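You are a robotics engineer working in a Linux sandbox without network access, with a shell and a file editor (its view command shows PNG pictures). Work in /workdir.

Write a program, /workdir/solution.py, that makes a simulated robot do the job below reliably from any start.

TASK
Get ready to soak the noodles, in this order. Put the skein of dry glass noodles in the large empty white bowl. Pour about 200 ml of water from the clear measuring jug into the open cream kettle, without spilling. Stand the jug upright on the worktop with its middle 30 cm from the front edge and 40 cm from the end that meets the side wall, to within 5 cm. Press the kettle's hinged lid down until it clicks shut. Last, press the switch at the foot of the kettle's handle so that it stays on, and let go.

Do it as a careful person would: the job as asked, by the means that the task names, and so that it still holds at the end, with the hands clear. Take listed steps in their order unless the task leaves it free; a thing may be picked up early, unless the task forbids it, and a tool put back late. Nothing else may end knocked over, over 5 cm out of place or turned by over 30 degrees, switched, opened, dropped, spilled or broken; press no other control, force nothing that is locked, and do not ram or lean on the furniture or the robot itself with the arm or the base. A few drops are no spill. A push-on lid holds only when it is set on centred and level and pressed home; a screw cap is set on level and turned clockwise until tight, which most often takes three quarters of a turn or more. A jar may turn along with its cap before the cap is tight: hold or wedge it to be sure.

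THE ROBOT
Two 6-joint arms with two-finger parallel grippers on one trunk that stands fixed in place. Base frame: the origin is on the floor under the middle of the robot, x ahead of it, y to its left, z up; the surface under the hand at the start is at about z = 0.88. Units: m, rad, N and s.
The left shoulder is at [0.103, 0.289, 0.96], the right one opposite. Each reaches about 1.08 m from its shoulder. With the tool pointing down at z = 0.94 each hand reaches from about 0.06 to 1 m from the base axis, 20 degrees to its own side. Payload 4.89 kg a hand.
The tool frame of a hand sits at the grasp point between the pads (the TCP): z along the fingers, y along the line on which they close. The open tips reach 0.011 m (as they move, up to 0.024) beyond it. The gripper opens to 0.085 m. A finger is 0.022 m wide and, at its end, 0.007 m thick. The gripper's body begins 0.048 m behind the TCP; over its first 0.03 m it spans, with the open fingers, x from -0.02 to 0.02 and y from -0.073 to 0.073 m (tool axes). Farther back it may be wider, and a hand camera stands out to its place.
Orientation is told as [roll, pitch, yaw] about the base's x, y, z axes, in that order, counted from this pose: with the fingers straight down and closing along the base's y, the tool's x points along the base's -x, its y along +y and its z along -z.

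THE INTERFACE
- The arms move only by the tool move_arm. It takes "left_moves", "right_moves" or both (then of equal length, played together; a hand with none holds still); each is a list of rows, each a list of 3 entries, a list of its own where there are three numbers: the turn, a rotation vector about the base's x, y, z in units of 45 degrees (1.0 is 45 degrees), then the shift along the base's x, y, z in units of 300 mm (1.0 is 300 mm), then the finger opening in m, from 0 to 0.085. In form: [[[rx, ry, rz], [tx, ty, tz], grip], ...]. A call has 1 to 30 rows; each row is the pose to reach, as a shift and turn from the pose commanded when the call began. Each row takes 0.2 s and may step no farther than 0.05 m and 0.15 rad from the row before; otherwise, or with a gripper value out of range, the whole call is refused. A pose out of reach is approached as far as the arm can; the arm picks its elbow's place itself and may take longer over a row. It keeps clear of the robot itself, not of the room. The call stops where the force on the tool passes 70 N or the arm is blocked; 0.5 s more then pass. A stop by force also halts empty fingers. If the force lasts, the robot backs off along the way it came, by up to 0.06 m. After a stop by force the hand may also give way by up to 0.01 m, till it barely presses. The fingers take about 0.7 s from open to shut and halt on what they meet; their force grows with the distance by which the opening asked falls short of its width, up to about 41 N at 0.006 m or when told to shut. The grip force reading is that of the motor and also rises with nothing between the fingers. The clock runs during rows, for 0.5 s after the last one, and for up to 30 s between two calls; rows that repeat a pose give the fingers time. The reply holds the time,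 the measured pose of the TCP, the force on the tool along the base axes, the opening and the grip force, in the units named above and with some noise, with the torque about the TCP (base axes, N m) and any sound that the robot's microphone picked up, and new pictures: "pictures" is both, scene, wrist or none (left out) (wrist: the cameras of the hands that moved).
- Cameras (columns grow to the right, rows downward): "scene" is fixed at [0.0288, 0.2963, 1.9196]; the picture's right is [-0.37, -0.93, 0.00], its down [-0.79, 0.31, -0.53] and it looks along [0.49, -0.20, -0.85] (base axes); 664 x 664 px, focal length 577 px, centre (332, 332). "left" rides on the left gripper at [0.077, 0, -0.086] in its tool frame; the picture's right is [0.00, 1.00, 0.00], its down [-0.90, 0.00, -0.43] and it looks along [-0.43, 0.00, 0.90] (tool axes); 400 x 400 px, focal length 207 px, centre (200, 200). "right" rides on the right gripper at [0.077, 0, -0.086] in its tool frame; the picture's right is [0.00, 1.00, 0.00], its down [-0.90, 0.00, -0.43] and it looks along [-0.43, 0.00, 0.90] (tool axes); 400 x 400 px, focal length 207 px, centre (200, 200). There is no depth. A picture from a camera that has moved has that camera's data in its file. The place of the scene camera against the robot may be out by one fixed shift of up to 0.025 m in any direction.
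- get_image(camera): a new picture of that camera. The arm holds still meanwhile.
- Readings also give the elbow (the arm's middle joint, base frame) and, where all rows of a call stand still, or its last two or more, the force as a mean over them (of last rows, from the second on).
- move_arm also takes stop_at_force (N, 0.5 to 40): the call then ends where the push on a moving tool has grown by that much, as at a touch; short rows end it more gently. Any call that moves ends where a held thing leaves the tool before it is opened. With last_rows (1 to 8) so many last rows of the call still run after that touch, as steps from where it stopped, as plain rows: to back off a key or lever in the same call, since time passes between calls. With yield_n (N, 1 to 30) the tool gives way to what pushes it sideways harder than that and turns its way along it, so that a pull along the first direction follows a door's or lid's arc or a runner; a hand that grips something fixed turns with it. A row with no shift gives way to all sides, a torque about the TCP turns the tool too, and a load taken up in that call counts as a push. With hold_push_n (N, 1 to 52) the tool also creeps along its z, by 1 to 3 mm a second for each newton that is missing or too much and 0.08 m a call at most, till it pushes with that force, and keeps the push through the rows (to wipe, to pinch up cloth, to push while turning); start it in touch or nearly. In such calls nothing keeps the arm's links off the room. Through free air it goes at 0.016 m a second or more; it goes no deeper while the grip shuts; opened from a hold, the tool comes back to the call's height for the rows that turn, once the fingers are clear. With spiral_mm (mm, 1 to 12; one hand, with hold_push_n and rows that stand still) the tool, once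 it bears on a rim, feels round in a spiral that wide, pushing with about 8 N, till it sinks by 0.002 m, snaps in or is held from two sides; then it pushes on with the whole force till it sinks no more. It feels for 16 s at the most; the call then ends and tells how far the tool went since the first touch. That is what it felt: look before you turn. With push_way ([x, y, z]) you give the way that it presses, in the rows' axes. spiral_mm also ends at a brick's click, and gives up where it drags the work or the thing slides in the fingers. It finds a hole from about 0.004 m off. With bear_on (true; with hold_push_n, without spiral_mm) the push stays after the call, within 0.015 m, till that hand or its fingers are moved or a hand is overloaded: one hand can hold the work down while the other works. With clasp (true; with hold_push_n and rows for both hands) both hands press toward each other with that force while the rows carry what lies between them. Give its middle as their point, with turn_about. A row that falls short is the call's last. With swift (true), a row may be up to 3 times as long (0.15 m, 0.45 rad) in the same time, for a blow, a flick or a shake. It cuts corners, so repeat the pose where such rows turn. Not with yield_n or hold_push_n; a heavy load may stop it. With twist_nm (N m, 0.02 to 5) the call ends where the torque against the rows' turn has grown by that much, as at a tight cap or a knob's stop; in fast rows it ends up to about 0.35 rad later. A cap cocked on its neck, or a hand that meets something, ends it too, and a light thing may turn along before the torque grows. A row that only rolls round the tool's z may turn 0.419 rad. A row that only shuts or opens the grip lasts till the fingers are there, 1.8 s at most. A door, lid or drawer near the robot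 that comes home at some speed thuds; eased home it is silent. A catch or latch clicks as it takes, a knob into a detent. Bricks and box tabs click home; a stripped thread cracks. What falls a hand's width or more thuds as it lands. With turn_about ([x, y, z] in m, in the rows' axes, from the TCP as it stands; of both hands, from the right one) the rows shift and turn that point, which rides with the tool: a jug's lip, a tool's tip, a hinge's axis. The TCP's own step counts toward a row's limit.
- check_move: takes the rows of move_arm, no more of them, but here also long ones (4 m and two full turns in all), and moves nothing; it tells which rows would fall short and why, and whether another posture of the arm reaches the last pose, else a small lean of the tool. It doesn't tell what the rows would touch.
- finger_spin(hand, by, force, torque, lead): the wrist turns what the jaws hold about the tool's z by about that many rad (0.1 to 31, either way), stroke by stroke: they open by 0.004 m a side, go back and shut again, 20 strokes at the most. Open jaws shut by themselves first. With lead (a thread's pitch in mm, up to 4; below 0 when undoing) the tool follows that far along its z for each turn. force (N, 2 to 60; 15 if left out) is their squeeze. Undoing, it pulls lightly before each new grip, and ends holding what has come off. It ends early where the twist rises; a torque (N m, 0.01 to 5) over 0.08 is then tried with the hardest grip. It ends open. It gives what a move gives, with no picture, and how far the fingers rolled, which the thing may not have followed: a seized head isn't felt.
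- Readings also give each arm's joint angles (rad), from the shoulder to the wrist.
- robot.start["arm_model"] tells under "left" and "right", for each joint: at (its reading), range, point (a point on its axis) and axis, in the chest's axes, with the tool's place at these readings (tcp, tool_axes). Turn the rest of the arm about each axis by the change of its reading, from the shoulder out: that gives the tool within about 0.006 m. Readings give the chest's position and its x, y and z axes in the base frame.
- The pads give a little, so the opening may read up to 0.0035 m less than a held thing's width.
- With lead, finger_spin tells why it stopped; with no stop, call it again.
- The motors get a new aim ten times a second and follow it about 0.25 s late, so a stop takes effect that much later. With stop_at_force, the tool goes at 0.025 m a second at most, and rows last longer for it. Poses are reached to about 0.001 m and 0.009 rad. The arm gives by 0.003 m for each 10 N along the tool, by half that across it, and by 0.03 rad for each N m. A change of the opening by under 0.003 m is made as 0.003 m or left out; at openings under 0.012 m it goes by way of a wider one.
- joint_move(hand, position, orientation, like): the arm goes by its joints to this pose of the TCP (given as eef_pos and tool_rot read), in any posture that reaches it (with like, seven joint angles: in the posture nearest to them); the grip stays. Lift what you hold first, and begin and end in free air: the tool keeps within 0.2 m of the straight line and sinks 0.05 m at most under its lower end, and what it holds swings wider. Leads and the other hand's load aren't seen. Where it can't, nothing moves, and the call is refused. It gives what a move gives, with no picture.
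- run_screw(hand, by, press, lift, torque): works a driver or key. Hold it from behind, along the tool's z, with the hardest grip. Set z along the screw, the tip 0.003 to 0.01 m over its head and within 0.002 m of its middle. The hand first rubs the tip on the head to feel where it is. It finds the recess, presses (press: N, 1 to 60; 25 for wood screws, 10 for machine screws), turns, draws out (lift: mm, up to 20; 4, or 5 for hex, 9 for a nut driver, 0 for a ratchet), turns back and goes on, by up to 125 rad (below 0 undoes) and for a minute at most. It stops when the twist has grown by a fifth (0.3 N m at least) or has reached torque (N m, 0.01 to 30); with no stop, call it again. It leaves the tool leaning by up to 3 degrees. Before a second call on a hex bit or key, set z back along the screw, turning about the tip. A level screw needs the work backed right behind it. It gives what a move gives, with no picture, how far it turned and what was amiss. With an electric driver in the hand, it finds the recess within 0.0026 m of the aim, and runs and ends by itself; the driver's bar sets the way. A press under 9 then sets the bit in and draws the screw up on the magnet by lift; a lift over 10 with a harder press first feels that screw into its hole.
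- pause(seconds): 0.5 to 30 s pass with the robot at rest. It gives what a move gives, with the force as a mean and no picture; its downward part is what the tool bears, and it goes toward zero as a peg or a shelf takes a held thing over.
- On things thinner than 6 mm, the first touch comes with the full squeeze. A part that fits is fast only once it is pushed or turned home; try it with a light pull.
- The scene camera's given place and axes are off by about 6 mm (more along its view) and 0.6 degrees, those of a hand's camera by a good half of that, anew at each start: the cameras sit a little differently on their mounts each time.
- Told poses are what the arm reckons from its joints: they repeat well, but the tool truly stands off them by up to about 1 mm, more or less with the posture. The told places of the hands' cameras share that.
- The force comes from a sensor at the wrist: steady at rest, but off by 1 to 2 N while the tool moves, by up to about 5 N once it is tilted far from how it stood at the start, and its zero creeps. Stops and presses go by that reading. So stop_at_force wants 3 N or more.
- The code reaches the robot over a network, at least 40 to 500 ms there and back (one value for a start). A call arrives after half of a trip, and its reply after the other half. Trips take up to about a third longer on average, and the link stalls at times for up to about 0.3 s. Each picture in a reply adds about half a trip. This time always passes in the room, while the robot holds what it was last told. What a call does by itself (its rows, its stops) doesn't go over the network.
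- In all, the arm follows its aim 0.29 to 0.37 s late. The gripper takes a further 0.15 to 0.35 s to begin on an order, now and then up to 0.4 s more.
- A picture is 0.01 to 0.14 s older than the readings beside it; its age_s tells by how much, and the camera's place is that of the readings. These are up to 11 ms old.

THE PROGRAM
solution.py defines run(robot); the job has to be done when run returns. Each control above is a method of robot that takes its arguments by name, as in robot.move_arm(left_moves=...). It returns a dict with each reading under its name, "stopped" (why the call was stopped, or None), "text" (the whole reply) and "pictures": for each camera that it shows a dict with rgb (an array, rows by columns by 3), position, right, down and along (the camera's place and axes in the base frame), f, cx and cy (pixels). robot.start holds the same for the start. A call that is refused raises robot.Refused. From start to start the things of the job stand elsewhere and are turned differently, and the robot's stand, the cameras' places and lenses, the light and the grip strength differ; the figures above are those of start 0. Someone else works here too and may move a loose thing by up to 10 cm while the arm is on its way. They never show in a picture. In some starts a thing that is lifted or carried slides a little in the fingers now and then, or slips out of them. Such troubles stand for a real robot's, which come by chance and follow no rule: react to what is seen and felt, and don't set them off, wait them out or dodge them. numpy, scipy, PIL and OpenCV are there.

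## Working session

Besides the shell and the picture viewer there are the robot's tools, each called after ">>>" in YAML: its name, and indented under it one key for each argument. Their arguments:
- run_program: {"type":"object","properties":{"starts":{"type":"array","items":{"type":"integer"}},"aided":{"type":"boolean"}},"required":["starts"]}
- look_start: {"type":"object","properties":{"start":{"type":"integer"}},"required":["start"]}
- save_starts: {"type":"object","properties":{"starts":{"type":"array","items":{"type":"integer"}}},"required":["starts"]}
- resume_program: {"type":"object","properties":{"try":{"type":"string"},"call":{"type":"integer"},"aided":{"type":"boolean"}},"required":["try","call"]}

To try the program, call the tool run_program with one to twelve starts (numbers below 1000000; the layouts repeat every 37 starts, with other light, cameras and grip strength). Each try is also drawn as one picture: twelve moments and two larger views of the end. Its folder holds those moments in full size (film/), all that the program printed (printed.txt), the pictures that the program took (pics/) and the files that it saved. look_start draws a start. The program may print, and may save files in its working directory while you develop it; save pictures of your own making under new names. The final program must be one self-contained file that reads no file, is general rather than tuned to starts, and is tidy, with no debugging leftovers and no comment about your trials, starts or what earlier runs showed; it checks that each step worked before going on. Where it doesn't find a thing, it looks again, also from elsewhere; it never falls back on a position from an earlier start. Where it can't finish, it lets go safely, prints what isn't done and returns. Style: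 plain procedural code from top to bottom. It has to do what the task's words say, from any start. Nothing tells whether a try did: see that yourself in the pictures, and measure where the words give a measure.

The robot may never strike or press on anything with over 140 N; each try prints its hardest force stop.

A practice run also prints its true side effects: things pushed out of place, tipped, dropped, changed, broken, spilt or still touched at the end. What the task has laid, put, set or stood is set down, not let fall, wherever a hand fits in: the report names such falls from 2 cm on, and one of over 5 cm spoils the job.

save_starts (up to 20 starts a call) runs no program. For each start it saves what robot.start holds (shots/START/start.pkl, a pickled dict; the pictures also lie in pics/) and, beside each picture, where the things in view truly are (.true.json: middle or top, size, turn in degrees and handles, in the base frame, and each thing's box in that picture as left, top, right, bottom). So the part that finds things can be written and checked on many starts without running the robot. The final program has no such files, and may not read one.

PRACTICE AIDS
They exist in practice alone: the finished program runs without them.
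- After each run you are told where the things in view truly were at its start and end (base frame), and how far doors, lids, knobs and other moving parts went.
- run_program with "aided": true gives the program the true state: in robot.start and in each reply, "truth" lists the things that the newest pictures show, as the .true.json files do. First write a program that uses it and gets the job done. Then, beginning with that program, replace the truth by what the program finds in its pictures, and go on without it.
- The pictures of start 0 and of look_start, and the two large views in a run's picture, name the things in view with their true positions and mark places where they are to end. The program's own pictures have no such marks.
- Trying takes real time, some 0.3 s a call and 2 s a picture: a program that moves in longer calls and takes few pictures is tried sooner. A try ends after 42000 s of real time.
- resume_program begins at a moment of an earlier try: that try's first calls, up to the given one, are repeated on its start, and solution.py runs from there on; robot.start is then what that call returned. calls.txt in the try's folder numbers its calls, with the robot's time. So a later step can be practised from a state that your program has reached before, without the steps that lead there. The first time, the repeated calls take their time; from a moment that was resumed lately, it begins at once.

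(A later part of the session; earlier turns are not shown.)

```bash
cd /workdir && cat src/b_see.py src/c_find.py
```

```text
# ---------------------------------------------------------------- pictures

def study(picture, mount=(0.0, 0.0, 0.0, 0.0), grip=0.085):
    """A hand camera's picture with its edge maps; mount is the camera's shift and roll on its seat."""
    axes = np.column_stack([picture["right"], picture["down"], picture["along"]])
    light = np.log(picture["rgb"].astype(np.float32) + 12.0)
    smooth = cv2.GaussianBlur(light, (0, 0), 0.9)
    across, down = (cv2.Scharr(smooth, cv2.CV_32F, x, 1 - x) / 32 for x in (1, 0))
    energy = (across ** 2 + down ** 2).mean(axis=2)
    floor = 3 * np.percentile(energy[:220], 30) + 1e-5
    # Edge directions as doubled angles: both sides of a thin line agree and a jumble cancels out.
    edges = np.dstack([(across ** 2 - down ** 2).mean(axis=2), 2 * (across * down).mean(axis=2)])
    edges /= (cv2.GaussianBlur(energy, (0, 0), 2.5) + floor)[..., None]
    row, column = np.indices(energy.shape)
    aside = np.abs(column - picture["cx"]) - 900 * grip
    fingers = (row > 218 + 0.7 * np.maximum(0, aside - 25)) & (aside > -14 + 0.3 * np.clip(row - 262, 0, 50))
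    return {"eye": np.array(picture["position"]) + axes @ mount[:3], "axes": axes @ turn(UP, mount[3]),
            "f": picture["f"], "centre": np.array([picture["cx"], picture["cy"]]) - 0.5,
            "rgb": picture["rgb"], "light": smooth,  # DEV
            "bright": smooth.mean(axis=2), "cool": smooth[..., 1:].mean(axis=2) - smooth[..., 0],
            "rough": np.minimum(np.log1p(cv2.GaussianBlur(energy, (0, 0), 1.2) / floor), 3.0),
            "seen": (~fingers & (row < 335)).astype(np.float32),
            "edges": {blur: cv2.GaussianBlur(edges, (0, 0), blur) for blur in (0.3, 1.2, 2.5)}}


def pixels(view, points):
    local = (points - view["eye"]).astype(np.float32) @ view["axes"].astype(np.float32)
    return view["f"] * local[..., :2] / np.maximum(local[..., 2:], 1e-3) + view["centre"].astype(np.float32)


def sample(image, where):
    """Values of an image at pixel places (candidates by points by 2); zero off the image."""
    where = np.clip(where, -9, 999).astype(np.float32)
    return np.concatenate([cv2.remap(image, where[i:i + 30000], None, cv2.INTER_LINEAR)
                           for i in range(0, len(where), 30000)])


def ring(radius, height, count=32, first=0.0, last=360.0, narrow=1.0):
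    """Strokes (middle and a point just ahead) along a level circle or oval."""
    angles = np.radians(first + (last - first) * (np.arange(count) + 0.5) / count)[:, None] + [0.0, 0.01]
    return np.stack([radius * np.cos(angles), narrow * radius * np.sin(angles), height + 0 * angles], axis=-1)


def line(start, end, count=8):
    """Strokes along a straight line."""
    shares = ((np.arange(count) + 0.5) / count)[:, None] + [0.0, 0.01]
    return np.asarray(start, float) + shares[..., None] * (np.asarray(end, float) - start)


def set_out(points, spots):
    """Points of a thing's own frame, for the thing standing at each of the spots (x, y, yaw)."""
    spots = np.asarray(spots, np.float32).reshape((len(spots),) + (1,) * (points.ndim - 1) + (-1,))
    cos, sin = np.cos(np.radians(spots[..., 2])), np.sin(np.radians(spots[..., 2]))
    x, y, z = np.moveaxis(points.astype(np.float32), -1, 0)
    return np.stack([spots[..., 0] + cos * x - sin * y, spots[..., 1] + sin * x + cos * y,
                     TOP + z + 0 * cos], axis=-1)


def agreement(view, strokes, blur):
    """For each candidate's strokes: the picture's edge strength along them, and the share in sight."""
    ends = pixels(view, strokes)
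    way = ends[:, :, 1] - ends[:, :, 0]
    edges, seen = sample(view["edges"][blur], ends[:, :, 0]), sample(view["seen"], ends[:, :, 0])
    x, y = way[..., 0], way[..., 1]
    fit = (edges[..., 0] * (y * y - x * x) - edges[..., 1] * 2 * x * y) / (x * x + y * y + 1e-12)
    return (fit * seen).mean(axis=1), seen.mean(axis=1)


def lattice(*ranges):
    return np.stack(np.meshgrid(*ranges, indexing="ij"), axis=-1).reshape(-1, len(ranges))


def home_in(score, guess, steps):
    """Climb score(candidates, blur) from a guess, on ever finer grids and ever sharper edges."""
    best = np.array(guess, float)
    offsets = lattice(*[np.arange(-2, 3) * step if step else [0.0] for step in steps])
    for scale, blur in ((1.0, 2.5), (0.5, 1.2), (0.25, 1.2), (0.12, 0.3), (0.05, 0.3)):
        merits = score(best + scale * offsets, blur)
        best = best + scale * offsets[np.argmax(merits)]
    return best, float(merits.max())


def find_mount(picture):
    """How the hand camera sits on its seat, from where it sees the open fingers and the palm."""
    tilt = np.radians(CAMERA_TILT)
    axes = np.array([[0, -np.cos(tilt), -np.sin(tilt)], [1, 0, 0], [0, -np.sin(tilt), np.cos(tilt)]])
    outline = np.concatenate([line(np.multiply(a, (1, side, 1)), np.multiply(b, (1, side, 1)), 6)
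                              for side in (-1, 1) for run in HAND_OUTLINE for a, b in zip(run, run[1:])])
    outline = (outline - CAMERA_IN_TOOL) @ axes
    view = study(dict(picture, position=np.zeros(3), right=(1, 0, 0), down=(0, 1, 0), along=(0, 0, 1)))
    view["seen"][:] = 1.0

    def score(mounts, blur):
        rolls = Rotation.from_rotvec(mounts[:, 3:] * UP, degrees=True).as_matrix()
        return agreement(view, np.einsum("mnsi,mij->mnsj", outline - mounts[:, None, None, :3], rolls), blur)[0]

    span = np.linspace(-0.008, 0.008, 17)
    mounts = lattice(span, span, 1.5 * span[::2], [0.0])
    mount, merit = home_in(score, mounts[np.argmax(score(mounts, 2.5))], (0.0008, 0.0008, 0.0012, 0.3))
    return mount if merit > 1.2 else np.zeros(4)


# ---------------------------------------------------------------- finding things

def facing(view, spots, aside=0.0):
    """The spots, each turned toward the camera and on by an angle."""
    to_eye = view["eye"][:2] - spots[:, :2]
    return np.column_stack([spots[:, :2], np.degrees(np.arctan2(to_eye[:, 1], to_eye[:, 0])) + aside])


def flanks(view, spots, low, high):
    """The two sides of an upright cone, given by two points (radius, height) of its wall."""
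    radius = low[0] + (high[0] - low[0]) * (view["eye"][2] - TOP - low[1]) / (high[1] - low[1])
    distance = np.linalg.norm(view["eye"][:2] - spots[:, :2], axis=1) + 1e-6
    aside = np.degrees(np.arccos(np.clip(radius / distance, -1, 1)))
    wall = line((low[0], 0, low[1]), (high[0], 0, high[1]), 10)
    return np.concatenate([set_out(wall, facing(view, spots, side * aside)) for side in (-1, 1)], axis=1)


def mirrored(*corners, count=4):
    """Strokes along a run of corners and along its mirror image across the thing's x."""
    return np.concatenate([line(np.multiply(a, (1, side, 1)), np.multiply(b, (1, side, 1)), count)
                           for side in (-1, 1) for a, b in zip(corners, corners[1:])])


def middling(view, image, points, share=0.5):
    """For each candidate, the median (or another quantile) of an image over its points."""
    where = np.clip(pixels(view, points), 0, np.array(image.shape[1::-1]) - 1)
    return np.sort(sample(image, where), axis=1)[:, int(share * points.shape[1])]


def pooled(views, judge):
    """One score over several views from judge(view, spots, blur), which gives merit and share in sight."""
    def score(spots, blur):
        merit, sight = np.sum([judge(view, spots, blur) for view in views], axis=0)
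        return merit / np.maximum(sight, 0.75)
    return score


def worktop_spots(room, near, step):
    """Spots (x, y, 0) all over the worktop's free front part, or round a place where a thing was."""
    corner = room["corner"]["place"]
    xs, ys = np.arange(0.01, 0.50, step) + corner[0], corner[1] - np.arange(0.03, 1.25, step)
    spots = lattice(xs, ys, [0.0])
    return spots if near is None else spots[np.linalg.norm(spots[:, :2] - near, axis=1) < 0.15]


def peaks(spots, merits, count):
    """The best few spots, no two of them close together."""
    merits, chosen = merits.copy(), []
    for _ in range(count):
        chosen.append(spots[np.argmax(merits)])
        merits[np.linalg.norm(spots[:, :2] - chosen[-1][:2], axis=1) < 0.03] = -np.inf
    return chosen


def best_of(fits, least):
    """Place and yaw of the best fit, if its merit is high enough."""
    spot, merit = max(fits, key=lambda fit: fit[1])
    FITS[__import__("sys")._getframe(1).f_code.co_name[5:]] = sorted(fits, key=lambda fit: -fit[1])  # DEV
    return {"place": spot[:2], "yaw": float(wrap(spot[2]))} if merit > least else None


def find_corner(views):
    """Where the worktop's front edge meets the side wall; yaw is the way into the worktop."""
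    def front(view, spots, blur):
        fit, sight = agreement(view, set_out(line((0, -0.35, 0), (0, 0.45, 0), 60), spots), blur)
        bright = [middling(view, view["bright"], set_out(line((x, -0.35, 0), (x, 0.45, 0), 20)[:, 0], spots))
                  for x in (0.015, -0.015)]
        return fit * np.clip(bright[0] - bright[1], 0, 1), sight

    spots = lattice(np.arange(0.1, 0.6, 0.004), [0.0], np.arange(-10, 10.1, 1.0))
    score = pooled(views, front)
    edge, merit = home_in(score, spots[np.argmax(score(spots, 2.5))], (0.003, 0, 0.5))
    if merit < 0.8:
        return None

    def side(view, spots, blur):
        fit, sight = agreement(view, set_out(line((0.01, 0, 0), (0.40, 0, 0), 60), spots), blur)
        before, after = (agreement(view, set_out(line((0, y, 0), (0, y + 0.06, 0)), spots), blur)[0]
                         for y in (-0.065, 0.005))
        return fit + 0.4 * sight * (before - after), sight

    places = edge[:2] + np.arange(0.3, 1.0, 0.001)[:, None] * along(edge[2] + 90)[:2]
    spots = np.column_stack([places, np.full(len(places), edge[2])])
    return best_of(list(zip(spots, pooled(views, side)(spots, 1.2))), 0.5)


def find_bowl(views, room, near=None):
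    """A round rim of the bowl's size, whiter within than the worktop round it."""
    rim = ring(BOWL_RADIUS, BOWL_HEIGHT, 40)
    within, without = (ring(BOWL_RADIUS + out, BOWL_HEIGHT, 16)[:, 0] for out in (-0.012, 0.012))

    def judge(view, spots, blur):
        fit, sight = agreement(view, set_out(rim, spots), blur)
        inner, outer = (pixels(view, set_out(points, spots)) for points in (within, without))
        white, seen = view["bright"] + 2 * view["cool"], sample(view["seen"], inner) * sample(view["seen"], outer)
        whiter = np.clip(sample(white, inner) - sample(white, outer), -0.2, 0.2)
        return fit * np.clip(0.6 + 8 * (whiter * seen).sum(axis=1) / (seen.sum(axis=1) + 1), 0, 1), sight

    score, spots = pooled(views, judge), worktop_spots(room, near, 0.006)
    fits = [home_in(score, spot, (0.003, 0.003, 0)) for spot in peaks(spots, score(spots, 2.5), 3)]
    return best_of(fits, 1.15 if near is None else 0.55)


def find_skein(views, room, near=None):
    """An oval of strands that run round it, coloured like the smooth ground about it."""
    outlines = ring(0.0485, 0.017, 40, narrow=0.55), ring(0.029, 0.022, 24, narrow=0.28)
    slit = line((-0.022, 0, 0.02), (0.022, 0, 0.02), 10)[:, 0]
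    disc = np.concatenate([ring(r, 0.02, 10)[:, 0] for r in (0.008, 0.016, 0.024)])
    beyond = ring(0.068, 0.015, 20)[:, 0]
    body = np.concatenate([ring(r, 0.024, 16, narrow=n)[:, 0] for r, n in ((0.037, 0.44), (0.044, 0.52))])
    ground = ring(0.066, 0.015, 24, narrow=0.68)[:, 0]

    def pale(view, spots, inner, outer):
        """1 where a patch has one colour, much the same as the ground's, down to 0 where it hasn't."""
        inner, outer = set_out(inner, spots), set_out(outer, spots)
        cool, bright = (np.sort(sample(view[key], pixels(view, inner)), axis=1) for key in ("cool", "bright"))
        middle = inner.shape[1] // 2
        odd = np.max([(cool[:, -3] - cool[:, 2]) / 0.12, (bright[:, -3] - bright[:, 4]) / 0.9,
                      np.abs(cool[:, middle] - middling(view, view["cool"], outer)) / 0.10,
                      (np.percentile(view["bright"][:220], 60) - bright[:, middle]) / 1.2], axis=0)
        return np.clip(2.5 - 2 * odd, 0, 1)

    def roughly(view, spots, _):
        inner = middling(view, view["rough"], set_out(disc, spots), 0.25)
        outer = middling(view, view["rough"], set_out(beyond, spots), 0.6)
        sight = sample(view["seen"], pixels(view, set_out(disc, spots))).mean(axis=1)
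        return sight * (np.minimum(inner, 2.0) - outer) * pale(view, spots, disc, beyond), sight

    def judge(view, spots, blur):
        (outside, sight), (inside, _) = (agreement(view, set_out(strokes, spots), blur) for strokes in outlines)
        rough = [np.minimum(sample(view["rough"], pixels(view, set_out(p, spots))), 1.5).mean(axis=1)
                 for p in (body, ground)]
        shade = [middling(view, view["bright"], set_out(p, spots)) for p in (body, slit)]
        merit = np.sqrt(np.maximum(outside, 0) * np.maximum(inside, 0))
        merit += sight * (0.5 * (rough[0] - rough[1]) + np.clip(2 * (shade[0] - shade[1]), -0.3, 0.3))
        return merit * pale(view, spots, body, ground), sight

    score, spots = pooled(views, judge), worktop_spots(room, near, 0.006)
    if room.get("jug"):
        spots = spots[np.linalg.norm(spots[:, :2] - room["jug"]["place"], axis=1) > 0.07]
    fits = []
    for spot in peaks(spots, pooled(views, roughly)(spots, None), 14 if near is None else 7):
        close = spot + lattice(np.arange(-4, 5) * 0.004, np.arange(-4, 5) * 0.004, np.arange(0, 180, 12))
        fits.append(home_in(score, close[np.argmax(score(close, 1.2))], (0.002, 0.002, 4)))
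    return best_of(fits, 1.2 if near is None else 1.0)


def water_rings(spots, levels, count=48):
    """The edge of the water in a jug at each spot, for a level of its own."""
    radii = WATER_RADIUS + JUG_TAPER * levels
    strokes = ring(1.0, 0.0, count) * radii[:, None, None, None]
    return strokes + np.column_stack([spots[:, :2], TOP + levels])[:, None, None]


def find_jug(views, room, near=None):
    """A disc of blue-green water under a clear rim; yaw is the way that the handle points."""
    level = room["level"]
    disc, beyond = ring(0.032, level, 12)[:, 0], ring(0.085, level, 16)[:, 0]
    rim = ring(JUG_RIM, JUG_HEIGHT, 40, -140, 140)
    spout = mirrored((-0.046, 0.038, JUG_HEIGHT), (-0.070, 0.006, 0.142), count=6)
    no_spout = ring(JUG_RIM, JUG_HEIGHT, 12, 160, 200)
    handle = np.concatenate([mirrored((0.064, 0.011, 0.134), (0.088, 0.011, 0.133), count=6),
                             mirrored((0.096, 0.011, 0.125), (0.094, 0.011, 0.03), count=8),
                             line((0.100, -0.009, 0.12), (0.100, 0.009, 0.12), 4)])

    def tint(view, spots):
        inner, outer = (middling(view, view["cool"], set_out(p, spots)) for p in (disc, beyond))
        dull = middling(view, view["bright"], set_out(disc, spots)) - np.median(view["bright"][:220])
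        return np.clip((inner - outer) / 0.08, 0, 1) * (dull > -0.8)

    def body(view, spots, blur):
        water, sight = agreement(view, water_rings(spots, spots[:, 3]), blur)
        glass = np.concatenate([set_out(ring(JUG_RIM, JUG_HEIGHT, 30), spots),
                                flanks(view, spots, (JUG_FOOT + 0.001, 0.01), (JUG_RIM - 0.001, 0.13))], axis=1)
        return (water + agreement(view, glass, blur)[0]) / 2 * tint(view, spots), sight

    def ends(view, spots, blur):
        (fit, sight), (pointed, _), (plain, _) = (
            agreement(view, set_out(strokes, spots), blur) for strokes in (handle, spout, no_spout))
        return fit + 0.5 * (pointed - np.maximum(plain, 0)), sight

    def whole(view, spots, blur):
        water, sight = agreement(view, water_rings(spots, spots[:, 3]), blur)
        glass = agreement(view, set_out(rim, spots), blur)[0]
        return (water + glass + 0.5 * ends(view, spots, blur)[0]) / 2.5, sight

    spots = worktop_spots(room, near, 0.005)
    spots = np.column_stack([spots, np.full(len(spots), level)])
    score = pooled(views, body)
    fits = [home_in(score, spot, (0.002, 0.002, 0, 0.005)) for spot in peaks(spots, score(spots, 2.5), 3)]
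    if not best_of(fits, 0.6):
        return None
    turns = max(fits, key=lambda fit: fit[1])[0] + lattice([0], [0], np.arange(0, 360, 2), [0])
    merits = pooled(views, ends)(turns, 1.2)
    YAWS[:] = [turns[:, 2], merits]  # DEV
    spot = home_in(pooled(views, whole), turns[np.argmax(merits)], (0.0007, 0.0007, 1.0, 0.001))[0]
    FITS["jug"] = [(spot, pooled(views, whole)(spot[None], 0.3)[0])] + FITS["jug"]  # DEV
    return {"place": spot[:2], "yaw": float(wrap(spot[2]))}


def find_level(view, jug):
    """The jug's place and water level in a low side view; the edge of its floor is the reference."""
    floor = ring(WATER_RADIUS, JUG_FLOOR, 24, -55, 55)

    def glass(spots, blur):
        sides = flanks(view, spots, (JUG_FOOT + 0.001, 0.005), (JUG_FOOT + 0.006, 0.08))
        return (agreement(view, set_out(floor, facing(view, spots)), blur)[0] + agreement(view, sides, blur)[0]) / 2

    def water(spots, blur):
        # The tint ends at the surface's far edge.
        far = facing(view, spots, 180.0)
        below, above = (middling(view, view["cool"], set_out(ring(WATER_RADIUS, rise, 9, -40, 40)[:, 0], far)
                                 + np.outer(spots[:, 3], UP)[:, None]) for rise in (-0.003, 0.005))
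        return agreement(view, water_rings(spots, spots[:, 3]), blur)[0] + np.clip(5 * (below - above), -0.3, 0.3)

    def score(spots, blur):
        return (glass(spots, blur) + water(spots, blur)) / 2

    span = np.arange(-5, 6) * 0.0015
    spots = np.append(jug["place"], [0, 0]) + lattice(span, span, [0], np.arange(0.004, 0.075, 0.001))
    spot, merit = home_in(score, spots[np.argmax(score(spots, 1.2))], (0.0005, 0.0005, 0, 0.0005))
    FITS["level"] = [(spot, merit), glass(spot[None], 0.3), water(spot[None], 0.3)]  # DEV
    return dict(jug, place=spot[:2], level=spot[3]) if merit > 1.0 else None


def millilitres(level):
    radii = WATER_RADIUS + JUG_TAPER * np.array([JUG_FLOOR, level])
    return 1e6 * np.pi * (radii[1] ** 3 - radii[0] ** 3) / (3 * JUG_TAPER)


def level_of(water):
    levels = np.linspace(JUG_FLOOR, JUG_HEIGHT, 30)
    return float(np.interp(water, [millilitres(level) for level in levels], levels))


def bowl_holds_skein(view, bowl):
    """Whether the middle of the bowl shows the skein's strands rather than smooth china."""
    middle = np.concatenate([ring(radius, 0.05, 24)[:, 0] for radius in np.arange(0.006, 0.05, 0.004)])
    rough = sample(view["rough"], pixels(view, set_out(middle, [np.append(bowl["place"], 0)])))
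    FITS["inbowl"] = np.mean(rough > 1.0), np.mean(rough)  # DEV
    return np.mean(rough) > 1.45


def kettle_wall(bearing, height):
    return (0.0835 - 0.101 * height) * along(bearing) + UP * height


def find_kettle(views, room, near=None):
    """A pale tapered body on a black base; yaw is the way that the handle points."""
    feet = np.concatenate([ring(0.091, 0.002, 20, -70, 70), ring(0.0808, 0.0317, 20, -70, 70)])
    black, cream = ring(0.087, 0.016, 10, -60, 60)[:, 0], ring(0.078, 0.048, 10, -60, 60)[:, 0]
    window = [kettle_wall(*corner) for corner in ((-111, 0.050), (-111, 0.160), (-92, 0.160), (-92, 0.050))]
    paddle = mirrored((0.103, 0.012, 0.037), (0.1266, 0.012, 0.037), (0.1266, 0.0, 0.037), count=3)
    parts = np.concatenate([line(a, b) for a, b in zip(window, np.roll(window, 1, axis=0))] + [
        paddle @ turn(UP, -SWITCH_BEARING), line((0.117, 0, 0.08), (0.111, 0, 0.17)),
        line((0.140, 0, 0.08), (0.136, 0, 0.17)), mirrored((-0.045, 0.031, 0.209), (-0.074, 0.004, 0.211))])
    trim = [line(*ends)[:, 0] for ends in (
        (kettle_wall(-96, 0.07), kettle_wall(-96, 0.15)), ((0.128, 0, 0.08), (0.125, 0, 0.15)),
        [radius * along(SWITCH_BEARING) + UP * 0.037 for radius in (0.105, 0.122)])]

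    def body(view, spots, blur):
        turned = facing(view, spots)
        outline = np.concatenate([set_out(feet, turned), flanks(view, spots, (0.0795, 0.04), (0.0643, 0.19)),
                                  set_out(ring(0.0545, 0.209, 20), turned)], axis=1)
        fit, sight = agreement(view, outline, blur)
        dark, pale = (middling(view, view["bright"], set_out(p, turned)) for p in (black, cream))
        return fit * np.clip((pale - dark) / 0.7, 0, 1), sight

    def whole(view, spots, blur):
        fit, sight = body(view, spots, blur)
        pale = middling(view, view["bright"], set_out(cream, facing(view, spots)))
        dark = np.clip([pale - middling(view, view["bright"], set_out(p, spots)) for p in trim], 0, 1).mean(axis=0)
        return (fit + dark * agreement(view, set_out(parts, spots), blur)[0]) / 2, sight

    corner = room["corner"]["place"]
    spots = lattice(corner[0] + np.arange(0.1, 0.85, 0.007), corner[1] - np.arange(0.08, 1.0, 0.007), [0.0])
    if near is not None:
        spots = spots[np.linalg.norm(spots[:, :2] - near, axis=1) < 0.15]
    fits = []
    for spot in peaks(spots, pooled(views, body)(spots, 2.5), 2):
        turns = home_in(pooled(views, body), spot, (0.003, 0.003, 0))[0] + lattice([0], [0], np.arange(0, 360, 2))
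        score = pooled(views, whole)
        fits.append(home_in(score, turns[np.argmax(score(turns, 1.2))], (0.001, 0.001, 1.0)))
    return best_of(fits, 0.7)


def lamp_is_lit(view, paddle):
    """Whether a spot on the black switch outshines the worktop."""
    points = paddle + lattice(*[np.arange(-0.008, 0.0081, 0.001)] * 2, [-0.01])
    FITS["lamp"] = sample(view["bright"], pixels(view, points[None])).max() - np.median(view["bright"][:220])  # DEV
    return sample(view["bright"], pixels(view, points[None])).max() > np.median(view["bright"][:220])


FINDERS = {"bowl": find_bowl, "jug": find_jug, "skein": find_skein, "kettle": find_kettle}
FITS, YAWS = {}, []  # DEV
```

```bash
cd /workdir && cat dev/t31.py dev/skein.sh dev/sum.sh src/dev_log2.py src/dev_inject.py
```

```text
import sys,glob,pickle,numpy as np,cv2,importlib.util,os
from multiprocessing import Pool
path=sys.argv[1] if len(sys.argv)>1 else '/workdir/dev/final_v1.py'
spec=importlib.util.spec_from_file_location('s',path); s=importlib.util.module_from_spec(spec); spec.loader.exec_module(s)
def load(f):
    d=pickle.load(open(f,'rb')); d['pic']=dict(d['pic'],rgb=cv2.imread(f[:-4]+'.png')[...,::-1].copy()); return d
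MO=pickle.load(open('/tmp/mo.pkl','rb')) if os.path.exists('/tmp/mo.pkl') else {}
def mount(f,h):
    k=(os.path.dirname(f),h)
    if k not in MO: MO[k]=s.find_mount(load(k[0]+('/v01_start.pkl' if h=='left' else '/v02_start.pkl'))['pic'])
    return MO[k]
def view_of(f):
    d=load(f); h=d['camera']
    return d,s.study(d['pic'],mount(f,h),d['read'][h+'_grip_width'])
def one(f):
    d,view=view_of(f)
    t=d['truth'].get('skein of dry glass noodles')
    if not t: return None
    rng=np.random.default_rng(len(f)); out=[]
    for k in range(3):
        room={'corner':{'place':np.array([0.2,0.65])+rng.uniform(0,0.006,2)}}
        got=[]
        old=s.best_of; s.best_of=lambda fits,least:(got.append(max(x[1] for x in fits)),old(fits,least))[1]
        r=s.find_skein([view],room,np.array(t['centre'][:2])); s.best_of=old
        if r is None: out.append((99,99,99,got[0])); continue
        e=(r['place']-t['centre'][:2])*1000; a=s.along(t['yaw'])[:2]
        out.append((e@a,e@[-a[1],a[0]],s.wrap(2*(r['yaw']-t['yaw']))/2,got[0]))
    return f,np.array(out),MO
FILES=sorted(glob.glob('/workdir/runs/*/v*close_skein*.pkl'))
if __name__=='__main__':
    cv2.setNumThreads(1)
    R=[r for r in Pool(os.cpu_count()).map(one,FILES) if r]
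    for r in R: MO.update(r[2])
    pickle.dump(MO,open('/tmp/mo.pkl','wb'))
    for tag in('190','095'):
        A=np.concatenate([o for f,o,_ in R if tag in f[-8:]]); ok=A[:,0]<90
        print(tag,len(A),'none',(~ok).sum(),'rms',np.sqrt((A[ok,:3]**2).mean(0)).round(2),'max',np.abs(A[ok,:3]).max(0).round(1),'merit',np.percentile(A[:,3],[0,5,50]).round(2))
    for f,o,_ in R:
        if (np.abs(o[:,:3])>[4,3,5]).any(): print(f[14:],o.round(1).tolist())
for f in runs/$1_*/log.txt; do echo -n "$(dirname $f | sed s/.*_//) "; awk '/STEP skein/{s=1} /STEP water/{s=0} s&&/ w /{for(i=1;i<=NF;i++) if($i=="w" && $(i+1)<0.064) printf "%s/%s%s ", substr($(i+1),4), $(i+2), ($0~/left the tool/?"!":"")} /pic.*still_held/{printf "[look] "}' $f; echo; done
#!/bin/bash
# short summary of run logs
for d in "$@"; do echo "== $d"; grep -E "^(SEE|POUR|in bowl|lamp|Stopped|The hand)|out of reach|thud|blocked" $d/log.txt | python3 -c "
import sys,re
out=[]
for l in sys.stdin:
    l=l.strip()
    m=re.match(r'SEE (\w+) .*err \[ *(-?\d+)\. +(-?\d+)\.\] (-?\d+) +merit \[([-\d.]+)',l)
    if m:
        n,x,y,a,me=m.groups(); ml=re.search(r'ml (\d+)',l)
        big=max(abs(int(x)),abs(int(y)))>3 or abs(int(a))>4
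        out.append(n[0]+(ml.group(1)+':' if ml else '')+me+('(%s,%s,%s)'%(x,y,a) if big else ''))
    elif l.startswith('SEE corner') or l.startswith('in bowl True'): pass
    else: out.append('<'+(l if not l.startswith('t=') else l[:8]+l[l.find('!!'):])[:110]+'>')
print(' '.join(out))"; done

import pickle, sys
DEV = {"n": 0, "truth": {}}
STEPS = 9
import builtins
def print(*a):
    with open("log.txt", "a") as f: builtins.print(*a, file=f)
    if str(a[0]).startswith(("POURED", "Stopped", "The hand")): builtins.print(*a)
NAMES = {"skein": "skein of dry glass noodles", "bowl": "soaking bowl", "jug": "measuring jug", "level": "measuring jug", "kettle": "kettle"}
def log(bot, hand):
    r = bot["reply"]
    extra = [l[:130] for l in r["text"].split("\n") if not l.startswith(("clock", "left_", "right_", "chest", "pictures", "left joints", "right joints"))]
    print("  t=%.1f" % r["clock"], hand[0], r[hand + "_eef_pos"], r[hand + "_tool_rot"], "F", r[hand + "_force"], "T", r[hand + "_ft_torque"], "w", r[hand + "_grip_width"], r[hand + "_finger_force"], "!! %s" % extra if extra else "")
def record(bot, reply, camera, tag=None):
    DEV["n"] += 1
    if tag is None:
        f = sys._getframe(2)
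        tag = f.f_code.co_name
        if tag in ("close_in", "search"):
            tag = tag[:6].strip("_") + "_" + f.f_locals["name"] + ("%03d" % round(1000 * f.f_locals["gap"]) if tag == "close_in" else "")
    truth = {x["name"]: x for x in reply.get("truth") or []}
    DEV["truth"].update(truth)
    pic = dict(reply["pictures"][camera]); rgb = pic.pop("rgb")
    name = "v%02d_%s" % (DEV["n"], tag)
    cv2.imwrite(name + ".png", rgb[..., ::-1])
    pickle.dump(dict(pic=pic, truth=truth, camera=camera, read={k: v for k, v in bot["reply"].items() if k not in ("pictures", "truth", "arm_model")}), open(name + ".pkl", "wb"))
    print(" pic", name, {k[:7]: (v.get("centre"), v.get("yaw"), v.get("tilt")) for k, v in truth.items() if k[:3] in ("ske", "soa", "mea")})
def report(name, found):
    text = "SEE %s " % name
    fits = FITS.get(name) or []
    if found:
        text += "%s yaw %.0f " % (found["place"].round(3), found["yaw"])
        if name == "level": text += "ml %.0f " % millilitres(found["level"])
        t = DEV["truth"].get(NAMES.get(name))
        if t:
            p = np.array(t["centre"][:2]) - {"jug": 0.0145, "level": 0.0145, "kettle": 0.0315}.get(name, 0) * along(t["yaw"])[:2]
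            m = 2 if name == "skein" else 1
            text += "err %s %.0f " % (((found["place"] - p) * 1000).round(), 0 if name == "bowl" else wrap(m * (found["yaw"] - t["yaw"])) / m)
    else:
        text += "NONE "
    print(text, "merit", [round(float(f[1] if len(f) > 1 else f[0]), 2) for f in fits][:4])


# ---- development only: wrong beliefs, once each
RNG = np.random.default_rng()
DONE = set()
def once(key, chance):
    if key in DONE: return False
    DONE.add(key)
    return RNG.random() < chance
def wrong(key, lo, hi):
    d = RNG.uniform(lo, hi) * along(RNG.uniform(0, 360)); print("POUR inject", key, d[:2].round(3)); return d
_close_in, _take_jug, _side_view, _view_jug, _go = close_in, take_jug, side_view, view_jug, go
def close_in(bot, hand, room, name, plan, gaps):
    if gaps[0] > 0 and once(("early", name), 0.5):
        room[name] = dict(room[name], place=room[name]["place"] + wrong("early " + name, 0.06, 0.10)[:2])
    point, axes = _close_in(bot, hand, room, name, plan, gaps)
    if gaps[0] > 0 and once(("late", name), 0.7):
        d = wrong("late " + name, 0.03, 0.10); point = point + d
        room[name] = dict(room[name], place=room[name]["place"] + d[:2])
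    return point, axes
def take_jug(bot, room):
    if once("take", 0.6):
        room["jug"] = dict(room["jug"], place=room["jug"]["place"] + wrong("take", 0.03, 0.10)[:2])
    return _take_jug(bot, room)
def view_jug(bot, room):
    _view_jug(bot, room)
    if sys._getframe(1).f_code.co_name == "measure_water" and side_room(bot, room, room["jug"]) >= 0.005 and once("side", 0.7):
        for _ in range(50):
            jug = dict(room["jug"], place=room["jug"]["place"] + RNG.uniform(0.03, 0.10) * along(RNG.uniform(0, 360))[:2])
            if side_room(bot, room, jug) >= 0.005:
                print("POUR inject side", (jug["place"] - room["jug"]["place"]).round(3)); room["jug"] = jug; break
def go(bot, hand, point, axes=None, **options):
    if bot["held"] == "skein" and once("slip", 0.6):
        print("POUR inject slip"); shift(bot, hand, UP * 0.018); set_grip(bot, hand, 0.07); shift(bot, hand, UP * 0.04); bot["grip"][hand] = SKEIN_GRIPS[0]
    _go(bot, hand, point, axes, **options)
```

```bash
cd /workdir && ls runs | tail -12 && for d in runs/036_*; do echo == $d; awk '/close_bowl083/{s=1} s' $d/log.txt | cut -c1-230 | head -8; done
```

```text
032_start126
033_start112
034_start74001
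035_start126
036_start0
036_start112
036_start115
036_start121
036_start126
036_start138
036_start74001
036_start83
== runs/036_start0
 pic v07_close_bowl083 {'skein o': ([0.333, -0.258, 1.0], 120.0, 0), 'soaking': ([0.334, -0.258, 0.922], 4.0, 0), 'measuri': ([0.51, 0.269, 0.952], 1.0, 0)}
SEE bowl [ 0.333 -0.258] yaw 0 err [-1.  0.] 0  merit [1.79, 0.25, 0.24]
  t=49.2 l [0.3335, -0.2574, 0.9336] [-0.004, -0.007, -1.068] F [0.0, -0.4, -0.5] T [0.06, 0.0, 0.0] w 0.054 5.6 !! ["stopped in row 3 (left hand): the force on the tool changed by as much as was asked; the commanded pose now lies
  t=51.0 l [0.3334, -0.2574, 0.934] [-0.009, 0.0, -1.068] F [0.2, 0.0, 0.0] T [0.01, 0.02, 0.01] w 0.0684 0.1 
  t=52.8 l [0.3329, -0.257, 1.0806] [-0.002, 0.0, -1.068] F [0.3, -0.1, -0.3] T [0.02, 0.04, 0.0] w 0.0684 0.2 
 pic v08_skein_is_in_bowl {'skein o': ([0.333, -0.258, 0.926], 121.0, 1), 'soaking': ([0.334, -0.258, 0.922], 4.0, 0), 'measuri': ([0.51, 0.269, 0.952], 1.0, 0)}
in bowl True (np.float64(1.0), np.float32(2.6814709))
  t=54.1 r [0.5002, -0.5606, 1.3594] [0.0, 0.0, 0.0] F [-0.1, -0.6, 0.5] T [0.08, -0.01, 0.03] w 0.0852 0.1 
== runs/036_start112
 pic v07_close_bowl083 {'skein o': ([0.447, -0.259, 0.999], -45.0, 1), 'soaking': ([0.445, -0.26, 0.922], 169.0, 0), 'measuri': ([0.328, 0.042, 0.952], -136.0, 0)}
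SEE bowl [ 0.446 -0.26 ] yaw 0 err [1. 0.] 0  merit [1.86, 0.35, 0.24]
  t=50.0 l [0.4463, -0.2601, 0.9332] [0.0, -0.004, -0.791] F [0.0, 0.3, -1.0] T [-0.04, -0.01, -0.01] w 0.0547 2.8 !! ["stopped in row 3 (left hand): the force on the tool changed by as much as was asked; the commanded pose now li
  t=51.8 l [0.4462, -0.2601, 0.9333] [0.0, -0.004, -0.791] F [-0.2, 0.5, -0.9] T [-0.06, -0.02, 0.0] w 0.0685 0.1 
  t=53.6 l [0.446, -0.2598, 1.0804] [0.0, -0.004, -0.791] F [0.0, 0.0, -0.7] T [0.01, 0.01, 0.0] w 0.0685 0.1 
 pic v08_skein_is_in_bowl {'skein o': ([0.447, -0.259, 0.926], -46.0, 8), 'soaking': ([0.445, -0.26, 0.922], 169.0, 0), 'measuri': ([0.328, 0.042, 0.952], -136.0, 0)}
in bowl True (np.float64(0.9810606060606061), np.float32(2.6688588))
  t=55.0 r [0.5005, -0.5599, 1.3601] [0.0, 0.0, 0.002] F [0.7, 0.3, -0.7] T [-0.06, 0.08, 0.0] w 0.0853 0.0 
== runs/036_start115
 pic v07_close_bowl083 {'skein o': ([0.46, -0.296, 0.999], 173.0, 0), 'soaking': ([0.461, -0.296, 0.922], 63.0, 0), 'measuri': ([0.519, 0.095, 0.952], 84.0, 0)}
SEE bowl [ 0.461 -0.296] yaw 0 err [-0.  0.] 0  merit [1.68, 0.34, 0.3]
  t=53.0 r [0.4616, -0.2954, 0.9352] [0.004, -0.002, -0.052] F [0.2, 0.1, 0.1] T [-0.02, 0.01, 0.03] w 0.054 4.7 !! ["stopped in row 3 (right hand): the force on the tool changed by as much as was asked; the commanded pose now lie
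  t=54.6 r [0.4614, -0.2953, 0.9353] [0.004, -0.002, -0.052] F [0.1, 0.3, 0.2] T [-0.03, 0.01, 0.03] w 0.0684 0.0 
  t=56.3 r [0.4608, -0.2952, 1.0802] [0.004, -0.004, -0.052] F [-0.2, 0.0, -0.2] T [-0.02, -0.04, 0.01] w 0.0684 0.1 
 pic v08_skein_is_in_bowl {'skein o': ([0.461, -0.296, 0.926], 172.0, 1), 'soaking': ([0.461, -0.296, 0.922], 63.0, 0), 'measuri': ([0.519, 0.095, 0.952], 84.0, 0)}
in bowl True (np.float64(0.9356060606060606), np.float32(2.532369))
  t=57.8 r [0.4611, -0.2952, 1.1803] [0.004, -0.004, -0.052] F [0.1, 0.2, 0.5] T [-0.04, 0.03, 0.0] w 0.0684 0.1 
== runs/036_start121
 pic v07_close_bowl083 {'skein o': ([0.527, -0.052, 0.998], -46.0, 1), 'soaking': ([0.53, -0.054, 0.922], -86.0, 0), 'measuri': ([0.448, 0.167, 0.952], -24.0, 0)}
SEE bowl [ 0.53  -0.055] yaw 0 err [ 0. -1.] 0  merit [1.67, 0.3, 0.24]
  t=51.2 l [0.5295, -0.0547, 0.9261] [0.002, -0.007, -0.696] F [0.8, 0.4, 1.8] T [0.09, -0.05, 0.03] w 0.0545 2.4 !! ['stopped in row 3 (left hand): the held thing left the tool; the commanded pose is now the measured one']
  t=53.1 l [0.5295, -0.0547, 0.9261] [0.002, -0.007, -0.696] F [-0.2, -0.6, 0.1] T [0.08, -0.02, 0.02] w 0.0681 0.0 
  t=55.0 l [0.5295, -0.0548, 1.0799] [0.002, -0.009, -0.696] F [-0.5, 0.3, -0.8] T [-0.04, -0.07, -0.01] w 0.0681 0.1 
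 pic v08_skein_is_in_bowl {'skein o': ([0.527, -0.053, 0.925], -47.0, 6), 'soaking': ([0.53, -0.054, 0.922], -86.0, 0), 'measuri': ([0.448, 0.167, 0.952], -24.0, 0)}
in bowl True (np.float64(0.9431818181818182), np.float32(2.6434002))
  t=56.5 r [0.5002, -0.5598, 1.3597] [0.0, -0.002, 0.002] F [-0.5, 0.1, -0.1] T [0.0, -0.08, 0.0] w 0.0851 0.0 
== runs/036_start126
 pic v09_close_bowl083 {'skein o': ([0.358, -0.367, 0.999], -10.0, 0), 'soaking': ([0.358, -0.366, 0.922], 74.0, 0), 'measuri': ([0.354, 0.065, 0.952], -33.0, 0)}
SEE bowl [ 0.358 -0.366] yaw 0 err [-0. -0.] 0  merit [1.28, 0.27, 0.21]
  t=62.2 r [0.3576, -0.3663, 0.9336] [-0.004, 0.0, -0.194] F [-0.1, 0.0, -1.1] T [0.02, -0.01, -0.01] w 0.0538 2.2 !! ["stopped in row 3 (right hand): the force on the tool changed by as much as was asked; the commanded pose now l
  t=64.0 r [0.3576, -0.3663, 0.9338] [-0.004, 0.0, -0.194] F [-0.7, 0.3, -0.3] T [-0.03, -0.1, -0.01] w 0.0685 0.1 
  t=65.7 r [0.3575, -0.3662, 1.08] [-0.004, 0.0, -0.194] F [-0.4, 0.0, -0.2] T [0.0, -0.07, -0.02] w 0.0685 0.1 
 pic v10_skein_is_in_bowl {'skein o': ([0.357, -0.367, 0.926], -8.0, 2), 'soaking': ([0.358, -0.366, 0.922], 74.0, 0), 'measuri': ([0.354, 0.065, 0.952], -33.0, 0)}
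in bowl True (np.float64(0.821969696969697), np.float32(2.1906447))
  t=67.4 r [0.3575, -0.3661, 1.1799] [-0.004, -0.002, -0.194] F [0.0, 0.1, -0.9] T [-0.01, -0.01, -0.02] w 0.0685 0.1 
== runs/036_start138
 pic v07_close_bowl083 {'skein o': ([0.447, -0.14, 0.999], 23.0, 0), 'soaking': ([0.446, -0.14, 0.922], -77.0, 0), 'measuri': ([0.432, 0.328, 0.952], 75.0, 0)}
SEE bowl [ 0.446 -0.141] yaw 0 err [-0. -1.] 0  merit [1.34, 0.21, 0.2]
  t=51.5 r [0.4461, -0.1403, 0.9331] [-0.002, 0.0, 0.408] F [-0.1, -0.3, -0.5] T [0.04, -0.02, 0.0] w 0.0543 3.2 !! ["stopped in row 3 (right hand): the force on the tool changed by as much as was asked; the commanded pose now lie
  t=53.0 r [0.4461, -0.1404, 0.9332] [-0.002, 0.0, 0.408] F [-0.1, -0.4, -0.1] T [0.06, -0.02, 0.0] w 0.068 0.1 
  t=54.8 r [0.4459, -0.1403, 1.0808] [0.004, 0.002, 0.409] F [-0.5, -0.5, -0.5] T [0.07, -0.06, -0.02] w 0.068 0.0 
 pic v08_skein_is_in_bowl {'skein o': ([0.447, -0.14, 0.925], 23.0, 3), 'soaking': ([0.446, -0.14, 0.922], -77.0, 0), 'measuri': ([0.432, 0.328, 0.952], 75.0, 0)}
in bowl True (np.float64(0.9431818181818182), np.float32(2.569767))
  t=56.2 r [0.4459, -0.1405, 1.1794] [0.004, 0.002, 0.409] F [-0.4, -0.2, -0.7] T [0.02, -0.08, -0.01] w 0.068 0.1 
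== runs/036_start74001
 pic v07_close_bowl083 {'skein o': ([0.445, -0.259, 0.998], -35.0, 0), 'soaking': ([0.445, -0.26, 0.922], 169.0, 0), 'measuri': ([0.328, 0.042, 0.952], -136.0, 0)}
SEE bowl [ 0.445 -0.26 ] yaw 0 err [-0.  0.] 0  merit [1.81, 0.32, 0.19]
  t=48.2 l [0.445, -0.2597, 0.9354] [0.004, 0.002, -0.799] F [0.1, 0.5, -0.6] T [-0.08, 0.03, 0.0] w 0.0536 4.1 !! ["stopped in row 3 (left hand): the force on the tool changed by as much as was asked; the commanded pose now lies 
  t=50.0 l [0.445, -0.2597, 0.9356] [0.004, 0.002, -0.799] F [-0.1, 0.4, -0.3] T [-0.06, 0.0, -0.01] w 0.0685 0.1 
  t=51.7 l [0.4451, -0.2597, 1.0799] [0.004, 0.002, -0.799] F [0.0, -0.2, -0.5] T [0.03, 0.01, -0.01] w 0.0685 0.0 
 pic v08_skein_is_in_bowl {'skein o': ([0.444, -0.259, 0.926], -37.0, 3), 'soaking': ([0.445, -0.26, 0.922], 169.0, 0), 'measuri': ([0.328, 0.042, 0.952], -136.0, 0)}
in bowl True (np.float64(0.9659090909090909), np.float32(2.5973358))
  t=53.0 r [0.4996, -0.5602, 1.3599] [0.0, -0.002, -0.002] F [0.5, -0.4, -0.1] T [0.07, 0.07, 0.0] w 0.0851 0.1 
== runs/036_start83
 pic v07_close_bowl083 {'skein o': ([0.473, -0.334, 0.998], -16.0, 1), 'soaking': ([0.473, -0.333, 0.922], -83.0, 0), 'measuri': ([0.486, 0.036, 0.952], -90.0, 0)}
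SEE bowl [ 0.473 -0.333] yaw 0 err [-0. -0.] 0  merit [1.76, 0.25, 0.24]
  t=60.2 r [0.473, -0.333, 0.9355] [0.0, 0.001, -0.239] F [0.6, 0.2, -0.2] T [-0.03, 0.09, 0.01] w 0.0544 3.3 !! ["stopped in row 3 (right hand): the force on the tool changed by as much as was asked; the commanded pose now lies o
  t=62.1 r [0.4729, -0.333, 0.9355] [0.0, 0.001, -0.239] F [0.2, 0.3, 0.5] T [-0.05, 0.04, 0.01] w 0.0681 0.0 
  t=64.0 r [0.4732, -0.3331, 1.0801] [0.0, 0.001, -0.239] F [-0.2, -0.8, 0.6] T [0.12, -0.01, -0.01] w 0.0681 0.0 
 pic v08_skein_is_in_bowl {'skein o': ([0.474, -0.333, 0.926], -16.0, 1), 'soaking': ([0.473, -0.333, 0.922], -83.0, 0), 'measuri': ([0.486, 0.036, 0.952], -90.0, 0)}
in bowl True (np.float64(0.9583333333333334), np.float32(2.533611))
  t=66.0 r [0.4724, -0.3332, 1.1799] [0.0, 0.0, -0.239] F [-0.2, 0.0, 0.1] T [0.0, -0.02, 0.0] w 0.0681 0.1 
```

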